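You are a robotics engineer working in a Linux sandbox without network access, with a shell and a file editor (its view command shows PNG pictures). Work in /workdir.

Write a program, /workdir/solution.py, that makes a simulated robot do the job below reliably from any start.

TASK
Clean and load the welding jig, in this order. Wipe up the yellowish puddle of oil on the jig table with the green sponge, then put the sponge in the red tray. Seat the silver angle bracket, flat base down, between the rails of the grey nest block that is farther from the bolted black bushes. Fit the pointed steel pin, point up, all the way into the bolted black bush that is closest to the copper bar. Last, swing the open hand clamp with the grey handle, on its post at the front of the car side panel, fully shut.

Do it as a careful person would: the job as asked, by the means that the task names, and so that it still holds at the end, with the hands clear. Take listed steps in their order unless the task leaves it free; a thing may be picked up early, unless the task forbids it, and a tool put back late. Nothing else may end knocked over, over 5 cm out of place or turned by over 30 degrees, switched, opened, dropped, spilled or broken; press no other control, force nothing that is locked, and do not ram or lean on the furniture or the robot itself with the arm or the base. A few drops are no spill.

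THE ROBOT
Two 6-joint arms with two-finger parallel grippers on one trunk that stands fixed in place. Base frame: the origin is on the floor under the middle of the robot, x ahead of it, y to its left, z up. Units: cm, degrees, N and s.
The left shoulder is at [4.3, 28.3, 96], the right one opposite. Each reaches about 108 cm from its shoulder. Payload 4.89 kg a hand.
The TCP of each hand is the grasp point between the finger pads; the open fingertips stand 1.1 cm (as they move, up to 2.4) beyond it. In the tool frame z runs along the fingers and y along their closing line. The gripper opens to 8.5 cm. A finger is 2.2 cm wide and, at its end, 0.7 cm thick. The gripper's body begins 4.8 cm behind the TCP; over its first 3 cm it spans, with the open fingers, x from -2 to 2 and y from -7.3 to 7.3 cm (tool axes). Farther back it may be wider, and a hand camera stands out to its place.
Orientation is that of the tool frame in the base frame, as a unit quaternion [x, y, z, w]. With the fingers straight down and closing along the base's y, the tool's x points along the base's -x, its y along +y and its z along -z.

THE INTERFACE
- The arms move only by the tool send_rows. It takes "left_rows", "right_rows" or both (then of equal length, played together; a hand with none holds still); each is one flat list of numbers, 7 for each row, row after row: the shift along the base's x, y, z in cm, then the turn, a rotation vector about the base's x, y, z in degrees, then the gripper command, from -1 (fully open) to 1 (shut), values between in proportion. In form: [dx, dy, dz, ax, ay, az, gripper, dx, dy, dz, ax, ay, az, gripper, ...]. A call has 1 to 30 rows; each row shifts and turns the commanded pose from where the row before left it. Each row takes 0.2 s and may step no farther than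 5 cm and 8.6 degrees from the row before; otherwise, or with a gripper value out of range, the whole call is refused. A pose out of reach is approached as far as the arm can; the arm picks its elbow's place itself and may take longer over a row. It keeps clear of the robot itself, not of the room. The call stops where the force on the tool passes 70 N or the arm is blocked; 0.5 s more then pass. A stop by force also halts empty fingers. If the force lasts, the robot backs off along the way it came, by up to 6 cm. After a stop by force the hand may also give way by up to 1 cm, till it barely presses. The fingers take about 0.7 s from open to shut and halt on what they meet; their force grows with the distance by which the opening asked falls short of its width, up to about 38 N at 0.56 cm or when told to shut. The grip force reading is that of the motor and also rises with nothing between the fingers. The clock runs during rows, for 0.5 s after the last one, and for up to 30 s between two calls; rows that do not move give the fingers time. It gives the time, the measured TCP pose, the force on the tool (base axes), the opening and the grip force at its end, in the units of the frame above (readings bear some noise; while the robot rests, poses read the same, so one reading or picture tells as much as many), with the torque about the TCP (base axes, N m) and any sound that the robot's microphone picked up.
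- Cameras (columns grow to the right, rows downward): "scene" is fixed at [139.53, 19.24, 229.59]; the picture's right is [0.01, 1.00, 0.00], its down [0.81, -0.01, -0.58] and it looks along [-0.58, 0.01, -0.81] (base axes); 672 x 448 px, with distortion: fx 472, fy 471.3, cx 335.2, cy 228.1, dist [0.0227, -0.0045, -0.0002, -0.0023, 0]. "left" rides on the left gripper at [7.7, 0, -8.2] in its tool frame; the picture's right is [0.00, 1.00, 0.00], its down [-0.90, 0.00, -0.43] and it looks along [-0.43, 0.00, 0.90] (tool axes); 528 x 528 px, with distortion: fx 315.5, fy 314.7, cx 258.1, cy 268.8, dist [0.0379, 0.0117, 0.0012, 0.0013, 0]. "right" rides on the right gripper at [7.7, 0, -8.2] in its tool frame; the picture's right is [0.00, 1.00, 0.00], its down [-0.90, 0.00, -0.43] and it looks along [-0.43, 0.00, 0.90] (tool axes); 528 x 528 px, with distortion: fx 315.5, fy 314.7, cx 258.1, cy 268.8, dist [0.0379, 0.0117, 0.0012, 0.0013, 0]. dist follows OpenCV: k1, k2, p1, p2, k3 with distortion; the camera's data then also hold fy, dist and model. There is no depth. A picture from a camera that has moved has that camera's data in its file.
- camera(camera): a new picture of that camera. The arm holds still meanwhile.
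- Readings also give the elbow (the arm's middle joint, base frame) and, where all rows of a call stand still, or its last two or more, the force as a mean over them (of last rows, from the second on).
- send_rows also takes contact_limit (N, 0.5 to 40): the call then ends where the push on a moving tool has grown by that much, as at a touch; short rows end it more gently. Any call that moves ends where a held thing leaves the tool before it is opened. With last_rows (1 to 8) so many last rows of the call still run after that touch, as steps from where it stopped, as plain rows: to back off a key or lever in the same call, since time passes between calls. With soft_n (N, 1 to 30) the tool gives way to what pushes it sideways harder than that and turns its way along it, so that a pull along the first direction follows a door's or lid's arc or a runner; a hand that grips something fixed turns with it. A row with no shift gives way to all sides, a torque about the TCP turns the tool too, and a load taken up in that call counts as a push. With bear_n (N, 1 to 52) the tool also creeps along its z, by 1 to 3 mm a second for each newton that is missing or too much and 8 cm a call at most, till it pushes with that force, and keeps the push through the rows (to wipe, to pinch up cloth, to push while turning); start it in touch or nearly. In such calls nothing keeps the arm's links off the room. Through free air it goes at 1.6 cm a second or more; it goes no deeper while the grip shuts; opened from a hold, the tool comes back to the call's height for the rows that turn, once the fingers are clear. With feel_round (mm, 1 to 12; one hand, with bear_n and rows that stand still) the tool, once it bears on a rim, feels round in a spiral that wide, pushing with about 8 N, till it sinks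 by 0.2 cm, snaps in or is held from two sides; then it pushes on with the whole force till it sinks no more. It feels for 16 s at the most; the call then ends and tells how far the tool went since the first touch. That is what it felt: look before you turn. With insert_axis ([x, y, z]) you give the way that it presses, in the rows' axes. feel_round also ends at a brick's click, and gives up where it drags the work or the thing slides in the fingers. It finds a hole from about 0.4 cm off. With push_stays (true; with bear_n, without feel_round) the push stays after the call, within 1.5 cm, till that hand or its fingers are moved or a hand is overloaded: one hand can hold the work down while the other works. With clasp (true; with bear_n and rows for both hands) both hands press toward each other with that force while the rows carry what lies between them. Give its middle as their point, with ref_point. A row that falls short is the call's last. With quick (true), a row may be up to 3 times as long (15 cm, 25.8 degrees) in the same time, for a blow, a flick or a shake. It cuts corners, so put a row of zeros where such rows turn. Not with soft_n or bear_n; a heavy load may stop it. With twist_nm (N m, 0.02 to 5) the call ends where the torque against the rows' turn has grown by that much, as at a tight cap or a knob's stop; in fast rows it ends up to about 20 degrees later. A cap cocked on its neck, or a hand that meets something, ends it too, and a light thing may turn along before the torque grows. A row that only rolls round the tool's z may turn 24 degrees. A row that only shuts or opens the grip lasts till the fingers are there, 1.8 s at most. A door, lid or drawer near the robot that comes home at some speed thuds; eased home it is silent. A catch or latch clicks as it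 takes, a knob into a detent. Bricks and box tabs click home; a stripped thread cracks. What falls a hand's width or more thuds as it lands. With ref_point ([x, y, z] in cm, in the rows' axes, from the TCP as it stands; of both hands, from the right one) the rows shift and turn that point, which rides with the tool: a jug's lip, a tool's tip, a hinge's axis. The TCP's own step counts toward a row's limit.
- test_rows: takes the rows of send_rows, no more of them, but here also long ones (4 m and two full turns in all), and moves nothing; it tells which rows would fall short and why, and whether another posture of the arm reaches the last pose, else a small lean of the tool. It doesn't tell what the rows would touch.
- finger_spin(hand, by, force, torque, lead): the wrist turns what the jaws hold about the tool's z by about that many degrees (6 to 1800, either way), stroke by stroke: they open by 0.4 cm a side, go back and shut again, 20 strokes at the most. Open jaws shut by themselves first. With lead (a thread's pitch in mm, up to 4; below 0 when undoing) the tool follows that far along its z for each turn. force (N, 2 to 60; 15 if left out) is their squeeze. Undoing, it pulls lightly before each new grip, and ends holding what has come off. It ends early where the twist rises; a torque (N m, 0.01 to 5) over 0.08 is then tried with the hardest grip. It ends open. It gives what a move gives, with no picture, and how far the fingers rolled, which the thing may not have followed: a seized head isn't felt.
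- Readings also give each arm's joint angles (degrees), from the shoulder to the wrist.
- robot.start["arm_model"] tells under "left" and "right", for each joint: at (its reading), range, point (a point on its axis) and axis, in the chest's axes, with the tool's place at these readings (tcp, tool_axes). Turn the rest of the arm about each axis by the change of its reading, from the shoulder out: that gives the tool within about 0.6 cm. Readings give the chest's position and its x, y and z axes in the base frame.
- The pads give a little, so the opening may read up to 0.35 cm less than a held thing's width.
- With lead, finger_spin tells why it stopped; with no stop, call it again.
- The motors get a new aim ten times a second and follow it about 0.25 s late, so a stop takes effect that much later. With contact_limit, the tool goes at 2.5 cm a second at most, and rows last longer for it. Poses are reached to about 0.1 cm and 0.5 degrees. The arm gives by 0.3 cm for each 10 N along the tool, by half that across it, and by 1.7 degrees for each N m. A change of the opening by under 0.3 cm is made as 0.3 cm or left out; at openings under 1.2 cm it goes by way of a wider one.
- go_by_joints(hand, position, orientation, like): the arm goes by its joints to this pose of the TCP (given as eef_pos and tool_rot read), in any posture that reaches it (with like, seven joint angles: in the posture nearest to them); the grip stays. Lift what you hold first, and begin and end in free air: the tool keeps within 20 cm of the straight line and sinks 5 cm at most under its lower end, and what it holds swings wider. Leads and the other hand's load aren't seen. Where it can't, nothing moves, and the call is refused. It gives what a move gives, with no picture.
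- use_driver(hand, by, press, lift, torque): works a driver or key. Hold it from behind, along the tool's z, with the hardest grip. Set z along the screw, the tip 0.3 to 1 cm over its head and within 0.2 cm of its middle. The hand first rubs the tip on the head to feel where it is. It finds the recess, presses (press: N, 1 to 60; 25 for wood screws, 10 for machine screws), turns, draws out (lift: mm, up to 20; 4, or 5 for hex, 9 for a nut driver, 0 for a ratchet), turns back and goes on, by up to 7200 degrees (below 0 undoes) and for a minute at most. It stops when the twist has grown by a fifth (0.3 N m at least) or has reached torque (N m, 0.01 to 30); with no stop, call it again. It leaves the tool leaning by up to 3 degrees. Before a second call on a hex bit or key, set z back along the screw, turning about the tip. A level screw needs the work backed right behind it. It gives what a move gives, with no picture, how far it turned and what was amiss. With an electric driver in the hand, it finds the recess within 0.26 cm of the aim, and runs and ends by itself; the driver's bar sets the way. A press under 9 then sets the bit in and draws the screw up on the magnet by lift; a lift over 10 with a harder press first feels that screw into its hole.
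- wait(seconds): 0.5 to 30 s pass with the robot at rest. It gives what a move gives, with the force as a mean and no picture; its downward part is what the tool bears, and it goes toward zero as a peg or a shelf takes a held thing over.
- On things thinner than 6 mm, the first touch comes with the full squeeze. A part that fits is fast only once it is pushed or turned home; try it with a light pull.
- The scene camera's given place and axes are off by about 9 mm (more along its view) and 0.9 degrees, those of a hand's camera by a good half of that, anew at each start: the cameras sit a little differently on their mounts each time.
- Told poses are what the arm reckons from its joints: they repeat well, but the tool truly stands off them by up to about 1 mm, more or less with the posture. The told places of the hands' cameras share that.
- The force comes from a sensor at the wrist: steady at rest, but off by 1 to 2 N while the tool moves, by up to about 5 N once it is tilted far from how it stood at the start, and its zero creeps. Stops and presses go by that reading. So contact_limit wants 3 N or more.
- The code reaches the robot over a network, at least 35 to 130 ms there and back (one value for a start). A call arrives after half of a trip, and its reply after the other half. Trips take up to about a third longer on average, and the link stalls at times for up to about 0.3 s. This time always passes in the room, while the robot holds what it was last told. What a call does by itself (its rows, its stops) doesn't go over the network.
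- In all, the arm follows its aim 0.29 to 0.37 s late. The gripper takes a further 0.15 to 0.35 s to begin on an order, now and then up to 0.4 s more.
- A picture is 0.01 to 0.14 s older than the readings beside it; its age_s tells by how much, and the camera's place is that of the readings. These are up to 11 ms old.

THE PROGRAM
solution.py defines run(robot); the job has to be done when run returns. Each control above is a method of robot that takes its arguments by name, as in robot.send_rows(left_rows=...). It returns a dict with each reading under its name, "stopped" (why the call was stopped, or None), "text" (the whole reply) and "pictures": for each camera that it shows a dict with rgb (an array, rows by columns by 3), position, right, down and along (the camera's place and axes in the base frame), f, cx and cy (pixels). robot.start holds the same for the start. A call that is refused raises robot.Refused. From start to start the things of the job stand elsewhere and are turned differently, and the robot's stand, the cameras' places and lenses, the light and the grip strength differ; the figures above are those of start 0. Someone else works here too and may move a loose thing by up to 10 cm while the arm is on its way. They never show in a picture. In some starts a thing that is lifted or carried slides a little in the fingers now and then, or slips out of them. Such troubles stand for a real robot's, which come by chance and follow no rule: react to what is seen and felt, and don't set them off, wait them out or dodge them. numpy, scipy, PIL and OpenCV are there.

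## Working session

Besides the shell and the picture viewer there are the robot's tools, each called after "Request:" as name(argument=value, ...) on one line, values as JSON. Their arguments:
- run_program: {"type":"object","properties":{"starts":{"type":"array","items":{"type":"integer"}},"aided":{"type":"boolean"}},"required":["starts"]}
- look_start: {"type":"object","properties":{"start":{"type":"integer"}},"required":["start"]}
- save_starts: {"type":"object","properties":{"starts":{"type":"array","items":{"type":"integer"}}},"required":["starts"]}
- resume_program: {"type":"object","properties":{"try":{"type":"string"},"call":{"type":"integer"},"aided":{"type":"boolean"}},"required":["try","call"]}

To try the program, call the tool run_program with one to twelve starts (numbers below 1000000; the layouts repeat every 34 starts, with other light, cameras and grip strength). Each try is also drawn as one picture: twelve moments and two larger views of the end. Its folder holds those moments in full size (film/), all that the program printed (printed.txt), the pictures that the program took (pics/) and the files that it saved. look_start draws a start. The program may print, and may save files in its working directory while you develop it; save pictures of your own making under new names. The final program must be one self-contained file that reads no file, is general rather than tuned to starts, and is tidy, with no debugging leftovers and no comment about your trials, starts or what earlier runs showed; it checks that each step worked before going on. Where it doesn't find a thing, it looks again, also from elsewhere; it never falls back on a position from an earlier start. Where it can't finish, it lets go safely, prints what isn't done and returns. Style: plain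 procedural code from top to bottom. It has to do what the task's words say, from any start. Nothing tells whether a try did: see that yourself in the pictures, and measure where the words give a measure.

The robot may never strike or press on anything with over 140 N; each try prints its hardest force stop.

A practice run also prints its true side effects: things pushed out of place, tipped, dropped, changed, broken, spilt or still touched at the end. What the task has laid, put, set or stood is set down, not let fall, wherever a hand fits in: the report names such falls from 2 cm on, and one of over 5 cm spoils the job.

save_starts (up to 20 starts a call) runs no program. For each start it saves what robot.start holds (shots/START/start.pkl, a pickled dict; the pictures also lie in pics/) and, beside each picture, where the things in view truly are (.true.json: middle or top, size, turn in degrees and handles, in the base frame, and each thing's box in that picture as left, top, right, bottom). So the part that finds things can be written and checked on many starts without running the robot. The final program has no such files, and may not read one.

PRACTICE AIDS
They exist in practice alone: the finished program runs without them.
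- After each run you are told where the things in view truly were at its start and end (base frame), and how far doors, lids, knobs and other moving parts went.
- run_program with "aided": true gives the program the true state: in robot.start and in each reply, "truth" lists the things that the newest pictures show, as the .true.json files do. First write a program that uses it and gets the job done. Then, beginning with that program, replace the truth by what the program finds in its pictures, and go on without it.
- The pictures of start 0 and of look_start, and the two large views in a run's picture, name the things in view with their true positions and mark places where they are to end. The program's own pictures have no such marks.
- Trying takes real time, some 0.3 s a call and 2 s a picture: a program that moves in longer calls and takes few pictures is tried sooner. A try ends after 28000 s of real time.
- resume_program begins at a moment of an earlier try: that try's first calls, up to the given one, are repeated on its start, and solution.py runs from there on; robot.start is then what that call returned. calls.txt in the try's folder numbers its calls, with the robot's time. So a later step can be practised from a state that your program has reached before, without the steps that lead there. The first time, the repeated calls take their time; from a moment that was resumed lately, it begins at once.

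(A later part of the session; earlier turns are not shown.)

```bash
cd /workdir && cat src/75_parts.py src/90_run.py src/50_find.py
```

```text
# ---------------------------------------------------------------- step 2: the bracket

def seats_in(nest):
    return [compose(nest, (np.zeros(3), turn(yaw * Z))) for yaw in (0, 180)]


def nearest_seat(nest, bracket):
    return max(seats_in(nest), key=lambda seat: seat[1][:, 0] @ bracket[1][:, 0])


def lower_bracket(hand, nest):
    """Line the held bracket up with the pocket, as both are seen now, and lower it between the rails."""
    for nudge, twist in zip(nudges(hand, 0.25), (0, 0, 1, -1, 1, -1)):
        view = look(hand)
        watch_grasp(hand, view)
        seen, score = fit(NEST, nest, [view], ON_TABLE, (4, 3, 2, 2), [(BRACKET, held_pose(hand))])
        trace("nest", round(score, 2), (seen[0] - nest[0]) @ nest[1], turn_vector(seen[1] @ nest[1].T))
        seat = nearest_seat(seen if score > 0.3 else nest, held_pose(hand))
        if set_into(hand, (seat[0] + nudge, turn(twist * Z) @ seat[1]), RAIL_HEIGHT, 0.4):
            return
    set_down(hand)


def bracket_seated(hand, nest):
    """Whether the bracket lies level on the floor of the pocket; on a rail it would tilt by 14 degrees."""
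    views = [look_at(hand, nest[0], 22, state["back"] + twist, lean) for twist, lean in ((-50, 0), (10, 10))]
    guess = state["things"]["bracket"]
    starts = [guess, nearest_seat(nest, guess)]
    pose, score = best_of([fit(BRACKET, start, views, ANY_WAY, others=[(NEST, nest)]) for start in starts])
    offset = (pose[0] - nest[0]) @ nest[1]
    trace("seated", round(score, 2), offset, angle_between(pose[1][:, 2], Z))
    if score > GOOD_FIT["bracket"]:
        state["things"]["bracket"] = pose
    return score > GOOD_FIT["bracket"] and np.abs(offset).max() < 0.3 and angle_between(pose[1][:, 2], Z) < 5


def seat_bracket(hand, nest):
    for _ in range(ATTEMPTS):
        try:
            carry(hand, take_part(hand, "bracket", seats_in(nest)))
            lower_bracket(hand, nest)
            let_go(hand)
            if bracket_seated(hand, nest):
                return
        except Mishap:
            start_anew(hand)
    raise Trouble("the bracket is not seated")


# ---------------------------------------------------------------- step 3: the pin

def upright_over(place, pin):
    return place, swing(pin[1][:, 2], Z) @ pin[1]


def lower_pin(hand, bush):
    """Line the held pin up with the bore and push it home; failing that, stand it on the table."""
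    for nudge in nudges(hand, 0.5):
        watch_grasp(hand, look(hand))
        if set_into(hand, upright_over(bush[0] + nudge, held_pose(hand)), BUSH_HEIGHT, 1.8):
            return
    carry(hand, upright_over(state["free places"][0], held_pose(hand)))
    set_down(hand)


def pin_fitted(hand, bush):
    """Whether the pin stands in the bush with its collar down on the rim."""
    views = [look_at(hand, bush[0] + 4 * Z, 20, state["back"] + twist, lean) for twist, lean in ((-70, 30), (0, 30))]
    guess = state["things"]["pin"]
    starts = [guess, upright_over(bush[0], guess)]
    pose, score = best_of([fit(PIN, start, views, ANY_WAY, others=[(BUSH, bush)]) for start in starts])
    trace("fitted", round(score, 2), pose[0] - bush[0], angle_between(pose[1][:, 2], Z))
    if score > 0.4:
        state["things"]["pin"] = pose
    return score > 0.4 and abs(pose[0][2] - bush[0][2]) < 0.25 and np.linalg.norm(pose[0] - bush[0]) < 0.5


def fit_pin(hand, bush):
    for _ in range(ATTEMPTS):
        try:
            goal = take_part(hand, "pin", [(bush[0], turn(yaw * Z)) for yaw in range(0, 360, 30)])
            carry(hand, goal, short=4.5)
            view = look(hand)
            watch_grasp(hand, view)
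            seen, score = fit(BUSH, bush, [view], SLIDING, (8, 5, 3, 2, 2), [(PIN, held_pose(hand))])
            trace("bush", round(score, 2), seen[0] - bush[0])
            carry(hand, upright_over(bush[0], goal))
            lower_pin(hand, seen if score > 0.4 else bush)
            let_go(hand)
            if pin_fitted(hand, bush):
                return
        except Mishap:
            start_anew(hand)
    raise Trouble("the pin is not in the bush")


# ---------------------------------------------------------------- the whole job

def trace(*words):
    pass


def begin(robot):
    start = robot.start
    state.clear()
    state.update(robot=robot, readings=dict(start), room=[], table=0.0, things={}, fixed=[], blocked=[], held=None,
                 arms={hand: read_arm(start, hand) for hand in ("left", "right")},
                 mounts={name: np.zeros(6) for name in ("left", "right", "scene")},
                 grips={"left": -1.0, "right": -1.0})
    state["aims"] = {hand: tool_pose(hand) for hand in state["arms"]}


def make_safe():
    """Set down whatever a hand holds, and take the hands clear."""
    for hand in state["arms"]:
        try:
            if state["held"] and state["grips"][hand] > -0.5:
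                set_down(hand)
            set_opening(hand, FULL_OPENING)
            rise(hand, state["table"] + CRUISING_HEIGHT)
        except Mishap:
            start_anew(hand)


def twice(step, *arguments):
    """Do a step; if it fails, put things down and try once more."""
    try:
        return step(*arguments)
    except Exception as trouble:
        trace(__import__("traceback").format_exc())
        print(f"Trying again: {trouble}.")
        make_safe()
        return step(*arguments)


def run(robot):
    begin(robot)
    to_do = ["wipe up the oil", "put the sponge in the tray", "seat the bracket", "fit the pin", "shut the clamp"]
    first_views = {name: view_of(name, picture) for name, picture in robot.start["pictures"].items()}
    try:
        hand, nest, bush, views = twice(survey, list(first_views.values()))
        clamp = spot_clamp(first_views["scene"], (HANDLE_OPEN,))
        if clamp:
            keep_clear_of(clamp)
        puddle = find_puddle(hand, views)
        state["free places"] = [at_height(state["things"]["sponge"][0], state["table"]), puddle.mean(axis=0)]
        steps = ((wipe_oil, puddle), (stow_sponge,), (seat_bracket, nest), (fit_pin, bush), (shut_clamp, clamp))
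        for step, *arguments in steps:
            twice(step, hand, *arguments)
            to_do.pop(0)
        print("The job is done.")
    except Exception as trouble:
        trace(__import__("traceback").format_exc())
        print(f"Stopped: {trouble}. Not done: {', '.join(to_do)}.")
        make_safe()


# ---------------------------------------------------------------- finding the loose things

COLOURS = {"sponge": "green", "tray": "red"}
# Shares of a thing's outline that have to show: for a sighting, to go by it, and to look no further.
GOOD_FIT = {"sponge": 0.3, "tray": 0.2, "bracket": 0.38, "pin": 0.3}
SURE_FIT = {"sponge": 0.3, "tray": 0.2, "bracket": 0.45, "pin": 0.38}
PLAIN_FIT = {"sponge": 0.5, "tray": 0.5, "bracket": 0.5, "pin": 0.45}


def neighbours(*but):
    """The placed models of all that is known to be on the table, but for the named things."""
    return state["fixed"] + [(MODELS[name], pose) for name, pose in state["things"].items() if name not in but]


def middle_of(model, pose):
    return pose[0] + pose[1] @ (model["corners"].min(axis=0) + model["corners"].max(axis=0)) / 2


def resting(model, axes, place, level):
    """The pose in which a model, turned like this, lies on a level with its middle over place."""
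    origin = place - middle_of(model, (np.zeros(3), axes))
    return at_height(origin, level - (model["corners"] @ axes[2]).min()), axes


def ways_to_lie(name, fallen):
    """The turns in which a thing can rest on the table, as it should stand or fallen over."""
    if name == "pin":
        return [turn(yaw * Z) @ turn(97 * Y) for yaw in range(0, 360, 10)] if fallen else [np.eye(3)]
    if name == "sponge":
        return [] if fallen else [turn(yaw * Z) for yaw in range(0, 180, 10)]
    return [turn(yaw * Z) @ turn(-90 * fallen * X) for yaw in range(0, 360, 10)]


def free_standing(model, pose):
    """Whether a pose keeps the model out of the fixed parts."""
    inside = (model["corners"] + middle_of(model, (np.zeros(3), np.eye(3)))) / 2
    return gap_to(state["fixed"], inside @ pose[1].T + pose[0]).min() > 0


def refit(model, pose, views, freedom):
    """The best of the fits that start at and around a pose; a single fit may settle on a shadow or a glint."""
    results = []
    for shift in sorted(grid(0.35, 0.35, 0.35, 0), key=np.linalg.norm):
        results.append(fit(model, shifted(pose, shift), views, freedom, (6, 4, 3, 2, 2), state["fixed"]))
        if results[-1][1] > 0.55:
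            break
    return best_of(results)


def judge(name, pose, views):
    """The share of a placed thing's outline that shows in the views, and by how many pixels that beats chance."""
    views = [view for view in views if in_sight(view, middle_of(MODELS[name], pose))[0]]
    if not any(looks_right(name, pose, view) for view in views):
        return 0.0, -np.inf
    scores = np.array([fit(MODELS[name], pose, [view], SLIDING, (2, 2), state["fixed"])[1] for view in views])
    lengths = [outline(MODELS[name], pose, view, state["fixed"])[3].sum() for view in views]
    return np.average(scores, weights=np.add(lengths, 1)), (scores - 0.25) @ lengths / len(views)


def poses_by_colour(name, views):
    top, least, most = {"sponge": (2.5, 25, 110), "tray": (3.0, 70, 330)}[name]
    found = []
    for view in views:
        for blob in blobs(view, COLOURS[name], 300)[:2]:
            centre, yaw, length, width = lay_patch(view, blob, state["table"] + top)
            if least < length * width < most:
                guesses = [(at_height(centre, state["table"]), turn((yaw + twist) * Z))
                           for twist in ((0,) if blob["whole"] else range(-90, 90, 10))]
                reach = 1.5 if blob["whole"] else 7
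                found += search(MODELS[name], guesses, [view], grid(0.5, reach, reach, 0), 0.5, ON_TABLE, keep=3)[:1]
    return [best_of(found)[0]] if found else []


def poses_standing(name, views, around, fallen=False):
    model, found = MODELS[name], []
    tiles = grid(10, 10, 10, 0) + around if around is not None else \
        grid(10, 60, 20, 0) @ turn((state["back"] - 90) * Z).T + state["strip"][1] + 3 * direction(state["back"])
    guesses = [[] for _ in views]
    for tile in tiles:
        probes = grid(4, 4, 4, 0) + at_height(tile, state["table"] + 2)
        merits = [in_sight(view, probes).sum() - np.linalg.norm(tile - view["told"][0]) / 30 for view in views]
        if max(merits) > 0:
            guesses[np.argmax(merits)] += [resting(model, axes, tile, state["table"])
                                           for axes in ways_to_lie(name, fallen)]
    for view, poses in zip(views, guesses):
        found += search(model, poses, [view], grid(0.4, 6, 6, 0), 0.4, ON_TABLE, 8,
                        lambda pose: free_standing(model, pose) and in_sight(view, middle_of(model, pose))[0])[:4]
    return [fit(model, pose, views, ON_TABLE, (3, 2), state["fixed"])[0] for pose, _ in found]


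def poses_fallen(name, views, around):
    return poses_standing(name, views, around, fallen=True)


def poses_askew(name, views, around):
    """Poses of a thing that has come to rest on or against something else."""
    model = MODELS[name]
    tilts = [np.eye(3)] + [turn(angle * direction(toward)) for angle in (14, 30) for toward in range(0, 360, 45)]
    tiles = box((-5, 5), (-5, 5), (0,)) + around
    guesses = [resting(model, tilt @ axes, tile, state["table"] + 2) for fallen in (False, True)
               for axes in ways_to_lie(name, fallen)[::2] for tilt in tilts for tile in tiles]

    def allowed(pose):
        return free_standing(model, pose) and placed(model["corners"], pose)[:, 2].min() > state["table"] - 0.6

    found = search(model, guesses, views, grid(0.5, 5, 5, 2), 0.5, ANY_WAY, 30, allowed)
    return [fit(model, pose, views, ANY_WAY, others=state["fixed"])[0] for pose, _ in found[:6]]


def tint_at(view, points):
    return np.median(sample(tints(view), project(view, points)[None])[0], axis=0)


def looks_right(name, pose, view):
    """The sponge is green, the bracket bright, and the pin grey with a black collar."""
    if name == "pin":
        near_side = unit(flat(placed(camera_pose(view)[0], invert(pose))))
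        around = np.array([turn(angle * Z) @ near_side for angle in range(-60, 61, 20)])
        collar = tint_at(view, placed(1.25 * around + 3.45 * Z, pose))[2]
        red, blue, bright = tint_at(view, placed(0.7 * around + np.linspace(5 * Z, 6.5 * Z, 7), pose))
        return abs(red) < 0.3 and abs(blue) < 0.3 and -1.2 < bright < -0.1 and collar < min(bright - 0.3, -0.9)
    inside = placed(grid(1, 3, 2, 0) + 0.25 * Z, pose)
    if name in COLOURS:
        return name == "tray" or sample(colour_mask(view, "green"), project(view, inside)[None]).mean() > 0.5
    red, blue, bright = tint_at(view, inside)
    return abs(red) < 0.3 and abs(blue) < 0.2 and bright > -0.9


def recognise(name, views, around=None, not_at=()):
    """The pose of a thing that lies anywhere on the table, or in any way near a place; None if it is not seen."""
    ways = [(1.0, poses_by_colour)] if name in COLOURS else [(1.0, poses_standing), (0.8, poses_fallen)]
    best, most, plain = None, 0.0, False
    for liking, find in ways + [(0.7, poses_askew)] * (around is not None):
        if plain and (around is None or find is poses_askew):
            break
        for pose in find(name, views) if find is poses_by_colour else find(name, views, around):
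            if any(np.linalg.norm(middle_of(MODELS[name], pose) - place) < 3 for place in not_at):
                continue
            score, evidence = judge(name, pose, views)
            if score > GOOD_FIT[name] and liking * evidence > most:
                best, most, plain = pose, liking * evidence, score > PLAIN_FIT[name]
                trace("recognise", name, find.__name__, round(most), score, middle_of(MODELS[name], pose), round(angle_between(pose[1][:, 2], Z)))
    return best


def look_closely(hand, name, guess, yaw):
    """The pose of a thing that is expected near guess, or None; where it is not plain, from two sides."""
    model, middle = MODELS[name], middle_of(MODELS[name], guess)
    distance, lean, ahead = {"tray": (36, 10, -24), "pin": (24, 20, -12)}.get(name, (27, 0, -14))
    views = [look_at(hand, middle, distance, yaw, lean, ahead)]
    if name == "tray":
        return recognise(name, views)
    pose = refit(model, guess, views, ON_TABLE)[0]
    trace("locate", name, pose[0], judge(name, pose, views)[0])
    if guess[1][2, 2] > 0.999 and judge(name, pose, views)[0] > PLAIN_FIT[name]:
        return pose
    views.append(look_at(hand, middle, 30, yaw - 60, 20))
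    pose = recognise(name, views, middle)
    pose = pose and refit(model, pose, views, ON_TABLE)[0]
    return pose if pose and judge(name, pose, views)[0] > SURE_FIT[name] else None


def guesses_at(hand, name):
    """Where to look for a thing: where it was last seen, where a look over the table shows it, by each fixed part."""
    back, tried = state["back"], []
    if name in state["things"]:
        yield state["things"][name]
    for twist in (0, 20, -20):
        views = [look_at(hand, place + 3 * direction(back), 44, back + twist, 0, -20) for place in state["strip"]]
        guess = recognise(name, views, not_at=tried)
        if guess:
            tried.append(middle_of(MODELS[name], guess))
            yield guess
    for _, (place, axes) in state["fixed"]:
        yield at_height(place, state["table"]) - 3 * direction(back), axes


def locate(hand, name):
    """Where a loose thing is now."""
    for guess, twist in zip(guesses_at(hand, name), itertools.cycle((0, 35, 70))):
        pose = look_closely(hand, name, guess, state["back"] + twist)
        if pose:
            state["things"][name] = pose
            return pose
    raise Trouble(f"the {name} was not found")


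def confirm(hand, name, freedom):
    """Look from where the hand is whether a thing lies as last seen; returns its exact pose."""
    before = state["things"][name]
    pose, score = refit(MODELS[name], before, [look(hand)], freedom)
    trace("still", name, pose[0] - before[0], round(score, 2))
    if score < 0.7 * GOOD_FIT[name] or np.linalg.norm(pose[0] - before[0]) > 0.8:
        raise Mishap(f"the {name} has been moved")
    state["things"][name] = pose
    return pose
```

```bash
cd /workdir && cat src/00_head.py src/10_models.py src/11_things.py src/30_arm.py
```

```text
"""Clean and load the welding jig: wipe the oil, seat the bracket, fit the pin, shut the clamp.

Lengths are in cm, angles in degrees, places in the robot's base frame. A pose is a pair
(position, rotation matrix). Things are found by fitting the edges of simple solid models
to the camera pictures.
"""
import itertools

import cv2
import numpy as np
from scipy.optimize import least_squares
from scipy.spatial import ConvexHull
from scipy.spatial.transform import Rotation

X, Y, Z = np.eye(3)
FINGERS_DOWN = np.diag([-1.0, 1.0, -1.0])
CAMERA_ON_TOOL = np.array([7.7, 0.0, -8.2])
CAMERA_TILT = 25.5
HAND_BALLS = np.array([[0, 0, -24.2, 6], [0, 0, -12, 4.5], [*CAMERA_ON_TOOL, 2.5],
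                       [0, 4, -5.5, 3.5], [0, -4, -5.5, 3.5], [0, 4, -0.5, 2.2], [0, -4, -0.5, 2.2]])
FULL_OPENING = 8.5
CRUISING_HEIGHT = 12.5
ATTEMPTS = 10

state = {}


class Trouble(Exception):
    """A step cannot be finished."""


class Mishap(Trouble):
    """A thing has been moved or has slipped out of the fingers, so the attempt begins anew."""


# ---------------------------------------------------------------- geometry

def unit(vector):
    return np.asarray(vector, float) / np.linalg.norm(vector)


def flat(vector):
    return np.array([vector[0], vector[1], 0.0])


def at_height(point, height):
    return np.array([point[0], point[1], height], float)


def turn(vector):
    """Rotation matrix of a rotation vector in degrees."""
    return cv2.Rodrigues(np.radians(np.asarray(vector, float)))[0]


def turn_vector(matrix):
    return Rotation.from_matrix(matrix).as_rotvec(degrees=True)


def heading(vector):
    return np.degrees(np.arctan2(vector[1], vector[0]))


def direction(angle):
    return turn(angle * Z)[:, 0]


def angle_between(a, b):
    return np.degrees(np.arccos(np.clip(unit(a) @ unit(b), -1, 1)))


def wrap(angle, period=360):
    return (angle + period / 2) % period - period / 2


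def swing(a, b):
    """Smallest rotation that takes direction a to direction b."""
    axis = np.cross(a, b)
    return turn(axis / (np.linalg.norm(axis) + 1e-12) * angle_between(a, b))


def compose(a, b):
    return a[0] + a[1] @ b[0], a[1] @ b[1]


def invert(pose):
    return -pose[1].T @ pose[0], pose[1].T


def placed(points, pose):
    return points @ pose[1].T + pose[0]


def shifted(pose, shift):
    return pose[0] + shift, pose[1]


def tool_turn(yaw, lean=0.0, lean_toward=None):
    """Tool pointing down with its camera looking along yaw, then leant toward a heading."""
    toward = direction(yaw if lean_toward is None else lean_toward)
    return turn(np.cross(toward, Z) * lean) @ turn(yaw * Z) @ FINGERS_DOWN


def fingertip_reach(opening):
    """How far the fingertips stand beyond the TCP at this opening."""
    return np.sqrt(32.66 - (opening / 2 - 0.55) ** 2) - 3.255


# ---------------------------------------------------------------- solid models

def box(xs, ys, zs):
    return np.array(list(itertools.product(xs, ys, zs)), float)


def lathe(profile, centre=(0, 0), sides=24, phase=0):
    """Solid of revolution about z from (radius, height) pairs."""
    angles = np.radians(phase + np.arange(sides) * 360 / sides)
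    return np.array([[centre[0] + r * np.cos(a), centre[1] + r * np.sin(a), z]
                     for r, z in profile for a in angles])


def make_model(solids, spacing=0.3):
    """Sample the edges of convex solids, each with its tangent and the two faces that meet there."""
    samples, hulls = [], []
    for corners in solids:
        hull = ConvexHull(corners)
        faces = hull.equations
        hulls.append(np.unique(faces.round(5), axis=0))
        for face, neighbours in enumerate(hull.neighbors):
            for k, other in enumerate(neighbours):
                if other < face or faces[face, :3] @ faces[other, :3] > 0.9999:
                    continue
                a, b = corners[np.delete(hull.simplices[face], k)]
                length = np.linalg.norm(b - a)
                count = max(1, round(length / spacing))
                samples += [[*(a + (b - a) * (i + 0.5) / count), *unit(b - a), *faces[face], *faces[other],
                             length / count] for i in range(count)]
    samples = np.array(samples)
    return dict(points=samples[:, :3], tangents=samples[:, 3:6], face_a=samples[:, 6:10],
                face_b=samples[:, 10:14], lengths=samples[:, 14], hulls=hulls, corners=np.vstack(solids),
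                crease=np.sum(samples[:, 6:9] * samples[:, 10:13], axis=1) < 0.75)


def hidden(model, points, eye):
    """Which points lie behind the model as seen from eye (all in the model's frame)."""
    result = np.zeros(len(points), bool)
    for faces in model["hulls"]:
        near = points @ faces[:, :3].T + faces[:, 3] + 0.01
        rate = faces[:, :3] @ eye + faces[:, 3] + 0.01 - near
        crossing = -near / np.where(np.abs(rate) < 1e-9, 1e-9, rate)
        enters = np.where(rate < 0, crossing, 0).max(axis=1)
        leaves = np.where(rate >= 0, crossing, 1).min(axis=1)
        result |= enters < leaves
    return result


def visible_edges(model, eye):
    front_a = model["face_a"][:, :3] @ eye + model["face_a"][:, 3] > 0
    front_b = model["face_b"][:, :3] @ eye + model["face_b"][:, 3] > 0
    index = np.flatnonzero((front_a != front_b) | (front_a & model["crease"]))
    return index[~hidden(model, model["points"][index], eye)]


def nest_model():
    """Origin at the blue dot on the floor of the pocket, x along the pocket."""
    solids = [box((-5.91, 5.91), (-5.03, 5.03), (-NEST_HEIGHT, 0)), lathe([(0.6, 0), (0.6, 0.05)])]
    for side in (-1, 1):
        solids.append(box((side * 4.13, side * 5.55), (-2.93, 2.93), (0, RAIL_HEIGHT)))
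        solids.append(box((-2.84, 2.84), (side * 2.8, side * 4.14), (0, RAIL_HEIGHT)))
        solids += [lathe([(0.53, 0), (0.53, 0.48)], (side * 4.9, y), 12) for y in (-4.02, 4.02)]
    return make_model(solids)


def bracket_model():
    """Origin in the middle of the underside, x along the wall, the wall at +y."""
    solids = [box((-4, 4), (-2.5, 2.5), (0, 0.3)), box((-4, 4), (2.33, 2.5), (0.3, 3.6))]
    for side in (-1, 1):
        solids.append(np.array([[side * x, y, z] for x in (3.83, 4.04)
                                for y, z in ((-1.06, 0.3), (2.33, 0.3), (2.33, 3.2))]))
        solids.append(lathe([(0.75, 0.3), (0.75, 0.82)], (side * 2, -0.24), 6, -15))
        solids.append(lathe([(0.38, 0.82), (0.38, 0.84)], (side * 2, -0.24), 6, -15))
    return make_model(solids, 0.2)


def without_long_edges(model):
    """The model less its edges along x, which are rounded on the bracket and too soft for close work."""
    keep = np.abs(model["tangents"][:, 0]) < 0.999
    return {key: value if key in ("hulls", "corners") else value[keep] for key, value in model.items()}


def pin_model():
    """Origin in the middle of the foot, z toward the point."""
    return make_model([lathe([(0.78, 0), (0.78, 3.1)]), lathe([(1.28, 3.1), (1.28, 3.6)]),
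                       lathe([(0.9, 3.6), (0.9, 6.45), (0.3, 8.03)])], 0.2)


def bush_model():
    """Origin on the table, y through the two bolts."""
    return make_model([lathe([(1.97, 0), (1.97, BUSH_HEIGHT)]),
                       lathe([(0.88, BUSH_HEIGHT), (0.88, BUSH_HEIGHT + 0.02)]),
                       box((-0.92, 0.92), (-3.42, 3.42), (0, 0.6))]
                      + [lathe([(0.45, 0.6), (0.45, 1.0)], (0, y), 12) for y in (-2.75, 2.75)])


def sponge_model():
    rounded = [(0.3 + 0.6 * np.sin(angle), 1.7 + side * (1.1 + 0.6 * np.cos(angle)))
               for angle in np.radians([0, 30, 60, 90]) for side in (-1, 1)]
    return make_model([np.vstack([lathe(rounded, (x, y), 12) for x in (-3.94, 3.94) for y in (-2.4, 2.4)])], 0.5)


def tray_model():
    solids = [box((-10, 10), (-5, 5), (0, TRAY_FLOOR))]
    for side in (-1, 1):
        solids.append(box((-10, 10), (side * 4.7, side * 5), (TRAY_FLOOR, TRAY_HEIGHT)))
        solids.append(box((side * 9.7, side * 10), (-4.7, 4.7), (TRAY_FLOOR, TRAY_HEIGHT)))
        solids.append(box((side * 10, side * 10.6), (-4, 4), (2.4, 2.8)))
    return make_model(solids, 0.7)


def clamp_model():
    """The swinging part: origin on the pivot, z along the hinge, x along the handle; shutting turns x toward y."""
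    grip = lathe([(0.85, 9.1), (1.42, 9.9), (1.42, 18.05), (1.05, 18.9), (0.4, 19.25)], sides=16)[:, [2, 0, 1]]
    stem = lathe([(0.8, 3), (0.8, 9.1)], sides=16)[:, [2, 0, 1]]
    lever = np.array([[x, y, z] for z in (-1.3, 1.3)
                      for x, y in ((2.5, -2.5), (2.5, 2.4), (11.65, -2.5), (19.45, -0.55), (19.45, 2.4))])
    pad = box((15.15, 18.95), (2.4, 4.85), (-1.5, 1.5))
    solids = [grip, stem, lever @ turn(68.8 * Z).T, pad @ turn(68.8 * Z).T]
    for side in (-1, 1):
        solids.append(lathe([(3.85, side * 1.65), (3.85, side * 2.95)]))
        solids.append(lathe([(1.6, side * 2.95), (1.6, side * 4.3)], sides=12))
    return make_model(solids, 0.6)


NEST_HEIGHT, RAIL_HEIGHT, BUSH_HEIGHT, TRAY_HEIGHT, TRAY_FLOOR = 3.0, 1.2, 3.0, 3.0, 0.3
HANDLE_OPEN, HANDLE_SHUT = 34.0, 109.0
NEST, BRACKET, PIN, BUSH = nest_model(), bracket_model(), pin_model(), bush_model()
SPONGE, TRAY, CLAMP = sponge_model(), tray_model(), clamp_model()
COPPER = make_model([box((-7.5, 7.5), (-2.5, 2.5), (0, 2.5))], 0.7)
BACK_OF_JIG = make_model([box((-150, 150), (14, 100), (20, 50))], 100)
CLAMP_POST = make_model([box((-5, 5), (-8, 14), (-47, 4))], 100)
MODELS = {"tray": TRAY, "sponge": SPONGE, "bracket": BRACKET, "pin": PIN}
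CLOSE_MODELS = {"bracket": without_long_edges(BRACKET), "pin": PIN}


# ---------------------------------------------------------------- the arms' reach

def read_arm(start, hand):
    """The six moving joints of an arm in the base frame, from the robot's own model."""
    model = start["arm_model"][hand]
    chest, axes = np.array(start["chest position"]), np.array(start["chest axes"])
    moving = [k for k, (low, high) in enumerate(model["range"]) if high > low]
    return dict(moving=moving, at=np.array(model["at"])[moving], limits=np.array(model["range"])[moving],
                points=np.array(model["point"])[moving] @ axes + chest,
                axes=np.array([unit(model["axis"][k]) for k in moving]) @ axes,
                tool=(np.array(model["tcp"]) @ axes + chest,
                      Rotation.from_matrix((np.array(model["tool_axes"]) @ axes).T).as_matrix()))


def arm_chain(hand, joints):
    """Tool pose, joint places and joint axes at these joint angles."""
    arm = state["arms"][hand]
    moved, points, axes = (np.zeros(3), np.eye(3)), [], []
    for point, axis, change in zip(arm["points"], arm["axes"], joints - arm["at"]):
        points.append(moved[0] + moved[1] @ point)
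        axes.append(moved[1] @ axis)
        rotation = turn(axis * change)
        moved = compose(moved, (point - rotation @ point, rotation))
    return compose(moved, arm["tool"]), np.array(points), np.array(axes)


def solve_arm(hand, pose, joints):
    """Joint angles near the given ones that reach pose, with the joints' places; None if there are none."""
    for _ in range(15):
        tool, points, axes = arm_chain(hand, joints)
        error = np.r_[pose[0] - tool[0], 20 * cv2.Rodrigues(pose[1] @ tool[1].T)[0].ravel()]
        if np.linalg.norm(error) < 0.1:
            return joints, points
        rates = np.c_[np.cross(axes, tool[0] - points), 20 * axes]
        step = np.degrees(np.linalg.solve(rates @ rates.T + 0.5 * np.eye(6), rates @ error))
        joints = joints + step * min(1, 20 / np.abs(step).max())
    return None


def joint_ease(hand, joints):
    """Degrees to the nearest joint limit, to the stretched elbow or to the straight wrist."""
    limits = state["arms"][hand]["limits"]
    return min((joints - limits[:, 0]).min(), (limits[:, 1] - joints).min(), joints[2] - 12,
               abs(wrap(joints[4], 180)) - 10)


def gap_to(obstacles, points):
    """Distance (a lower bound) from each point to the nearest of the placed models."""
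    gaps = np.full(len(points), 99.0)
    for model, (place, axes) in obstacles:
        local = (points - place) @ axes
        for faces in model["hulls"]:
            gaps = np.minimum(gaps, (local @ faces[:, :3].T + faces[:, 3]).max(axis=1))
    return gaps


def arm_balls(pose, joint_places):
    """Centres and radii of balls round the forearm, the wrist and the camera; the last four are the fingers."""
    forearm = np.linspace(joint_places[2], joint_places[3], 5)
    centres = np.vstack([forearm, joint_places[4:], placed(HAND_BALLS[:, :3], pose)])
    return centres, np.r_[np.full(7, 6.0), HAND_BALLS[:, 3]]


def room_gap(balls, other_arm):
    """Least distance from an arm to the table, the posts, the car panel and the other arm."""
    centres, radii = balls
    to_room = np.minimum(centres[:, 2] - state["table"], gap_to(state["room"], centres)) - radii
    to_arm = np.linalg.norm(centres[:, None] - other_arm[0], axis=2) - radii[:, None] - other_arm[1]
    return min(to_room[:-4].min(), to_arm.min() - 2)


def between(start, goal, step=4.0, other_way=False):
    """Poses along the straight line to goal, with the tool's lean and its spin blended separately."""
    leans, spins = [], []
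    for _, axes in (start, goal):
        lean = swing(-Z, axes[:, 2])
        leans.append(turn_vector(lean))
        spins.append(heading((lean.T @ axes @ FINGERS_DOWN)[:, 0]))
    spin = wrap(spins[1] - spins[0])
    spin -= 360 * np.sign(spin) * other_way
    count = int(max(np.linalg.norm(goal[0] - start[0]) / step,
                    (abs(spin) + np.linalg.norm(leans[1] - leans[0])) / 7.5)) + 1
    return [(start[0] + (goal[0] - start[0]) * share,
             turn(leans[0] + (leans[1] - leans[0]) * share) @ turn((spins[0] + spin * share) * Z) @ FINGERS_DOWN)
            for share in np.arange(1, count + 1) / count]


def follow(hand, poses, joints):
    """The arm's least ease along these poses (below zero: it cannot go there) and its last joint angles."""
    other = "left" if hand == "right" else "right"
    ease, other_arm = 99.0, arm_balls(*arm_chain(other, joint_angles(other))[:2])
    for pose in poses:
        solved = solve_arm(hand, pose, joints)
        if solved is None:
            return -99.0, joints
        joints = solved[0]
        here = min(joint_ease(hand, joints), 8 * room_gap(arm_balls(pose, solved[1]), other_arm))
        ease = min(ease, here)
        if here < -5:
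            break
    return ease, joints


def plan(hand, stops, step=4.0):
    """A path from where the hand is through the stops, with its ease at and after the first stop."""
    pose, joints, path, least = state["aims"][hand], joint_angles(hand), [], 99.0
    for number, stop in enumerate(stops):
        for other_way in (False, True):
            leg = between(pose, stop, step, other_way)
            ease, reached = follow(hand, leg, joints)
            if ease > -5 or angle_between(pose[1][:, 0], stop[1][:, 0]) < 5:
                break
        if number == 0 and ease > -5:
            ease = follow(hand, [stop], reached)[0]
        pose, joints, path, least = stop, reached, path + leg, min(least, ease)
        if least < 0:
            break
    return path, least


def rows_along(hand, path):
    rows = []
    for before, after in zip([state["aims"][hand]] + path, path):
        rows += [*(after[0] - before[0]), *turn_vector(after[1] @ before[1].T), state["grips"][hand]]
    return {hand + "_rows": [float(value) for value in rows]}


def robot_allows(hand, path):
    """Ask the robot whether the arm keeps clear of its own body along a path."""
    picks = np.unique(np.linspace(0, len(path) - 1, 30).round().astype(int))
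    try:
        return "fall short" not in state["robot"].test_rows(**rows_along(hand, [path[k] for k in picks]))["text"]
    except state["robot"].Refused:
        return False


def easiest(hand, options, enough=15):
    """Of several lists of stops, in order of liking, the first that is easy for the arm, else the easiest."""
    harder = []
    for stops in options:
        path, ease = plan(hand, stops, 8.0)
        if ease >= enough and robot_allows(hand, path):
            return stops
        if 0 < ease < enough:
            harder.append((ease, stops, path))
    for _, stops, path in sorted(harder, key=lambda option: -option[0]):
        if robot_allows(hand, path):
            return stops
    return None


# ---------------------------------------------------------------- moving

def note(reply):
    state["readings"].update(reply)
    return reply


def tool_pose(hand):
    readings = state["readings"]
    return np.array(readings[hand + "_eef_pos"]), Rotation.from_quat(readings[hand + "_tool_rot"]).as_matrix()


def held_pose(hand):
    return compose(tool_pose(hand), state["grasp"])


def joint_angles(hand):
    return np.array(state["readings"][hand + "_joint angles"])[state["arms"][hand]["moving"]]


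def opening(hand):
    return state["readings"][hand + "_gripper_width"]


def send(hand, path, **options):
    """Play a list of poses; returns why the hand stopped on the way, or None."""
    for first in range(0, len(path), 30):
        part, start = path[first:first + 30], state["aims"][hand]
        reply = note(state["robot"].send_rows(**rows_along(hand, part), **options))
        stopped = reply["stopped"] or ("out of reach" if "out of reach" in reply["text"] else None)
        measured, state["aims"][hand] = tool_pose(hand), part[-1]
        if stopped and "row's line" in stopped and np.allclose(start[1], part[-1][1], atol=1e-3):
            line = unit(part[-1][0] - start[0])
            state["aims"][hand] = shifted(start, line * (line @ (measured[0] - start[0])))
        elif stopped or "bear_n" in options or "soft_n" in options:
            state["aims"][hand] = measured
        if stopped and "left the tool" in stopped:
            raise Mishap("the held thing slipped out")
        if stopped:
            return stopped
    return None


def move(hand, goal, step=3.0, **options):
    """A short straight move; returns why the hand stopped on the way, or None."""
    return send(hand, between(state["aims"][hand], goal, step), **options)


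def travel(hand, *stops, step=4.0):
    """A free move through the stops, which has to be within reach and has to arrive."""
    path, ease = plan(hand, stops, step)
    if ease < -5:
        raise Trouble("a place is out of the arm's reach")
    stopped = send(hand, path)
    if stopped:
        raise Trouble(f"the {hand} hand did not arrive: {stopped}")


def set_opening(hand, width):
    state["grips"][hand] = float(np.clip(1 - 2 * width / FULL_OPENING, -1, 1))
    send(hand, [state["aims"][hand]])


def view_of(name, picture):
    view = make_view(name, picture)
    if name in state["arms"]:
        cover_gripper(view, tool_pose(name), opening(name))
        if state["held"] == "sponge":
            cover(view, placed(SPONGE["corners"], held_pose(name)), 15)
    return view


def look(name):
    """A new picture, with the parts that the gripper hides marked."""
    return view_of(name, state["robot"].camera(camera=name)["pictures"][name])


def looking_pose(target, axes, distance, ahead=-12.0):
    """Tool pose that shows target from this distance, ahead degrees below the middle of the picture."""
    angle = np.radians(CAMERA_TILT + ahead)
    return target - axes @ (CAMERA_ON_TOOL + distance * np.array([-np.sin(angle), 0, np.cos(angle)])), axes


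def outward(hand, point):
    """Heading from the arm's foot to a point."""
    return heading(point - state["arms"][hand]["points"][0])


def rise(hand, height):
    here = state["aims"][hand]
    if here[0][2] < height - 0.1:
        move(hand, (at_height(here[0], height), here[1]))


def look_at(hand, target, distance, yaw, lean=0, ahead=-12.0):
    """Take a picture of target from the reachable pose that is nearest to this yaw and lean."""
    rise(hand, state["table"] + CRUISING_HEIGHT - 2)
    changes, options = itertools.product((0, 15, 30, 45), (0, 25, -25, 50, -50)), []
    for more, twist in sorted(changes, key=lambda change: change[0] + abs(change[1])):
        pose = looking_pose(target, tool_turn(yaw + twist, lean + more, outward(hand, target)), distance, ahead)
        options.append([(at_height(pose[0], max(pose[0][2], state["table"] + CRUISING_HEIGHT)), pose[1])])
    stops = easiest(hand, options, 8)
    if stops is None:
        raise Trouble("no reachable place to look from")
    travel(hand, *stops)
    return look(hand)
```

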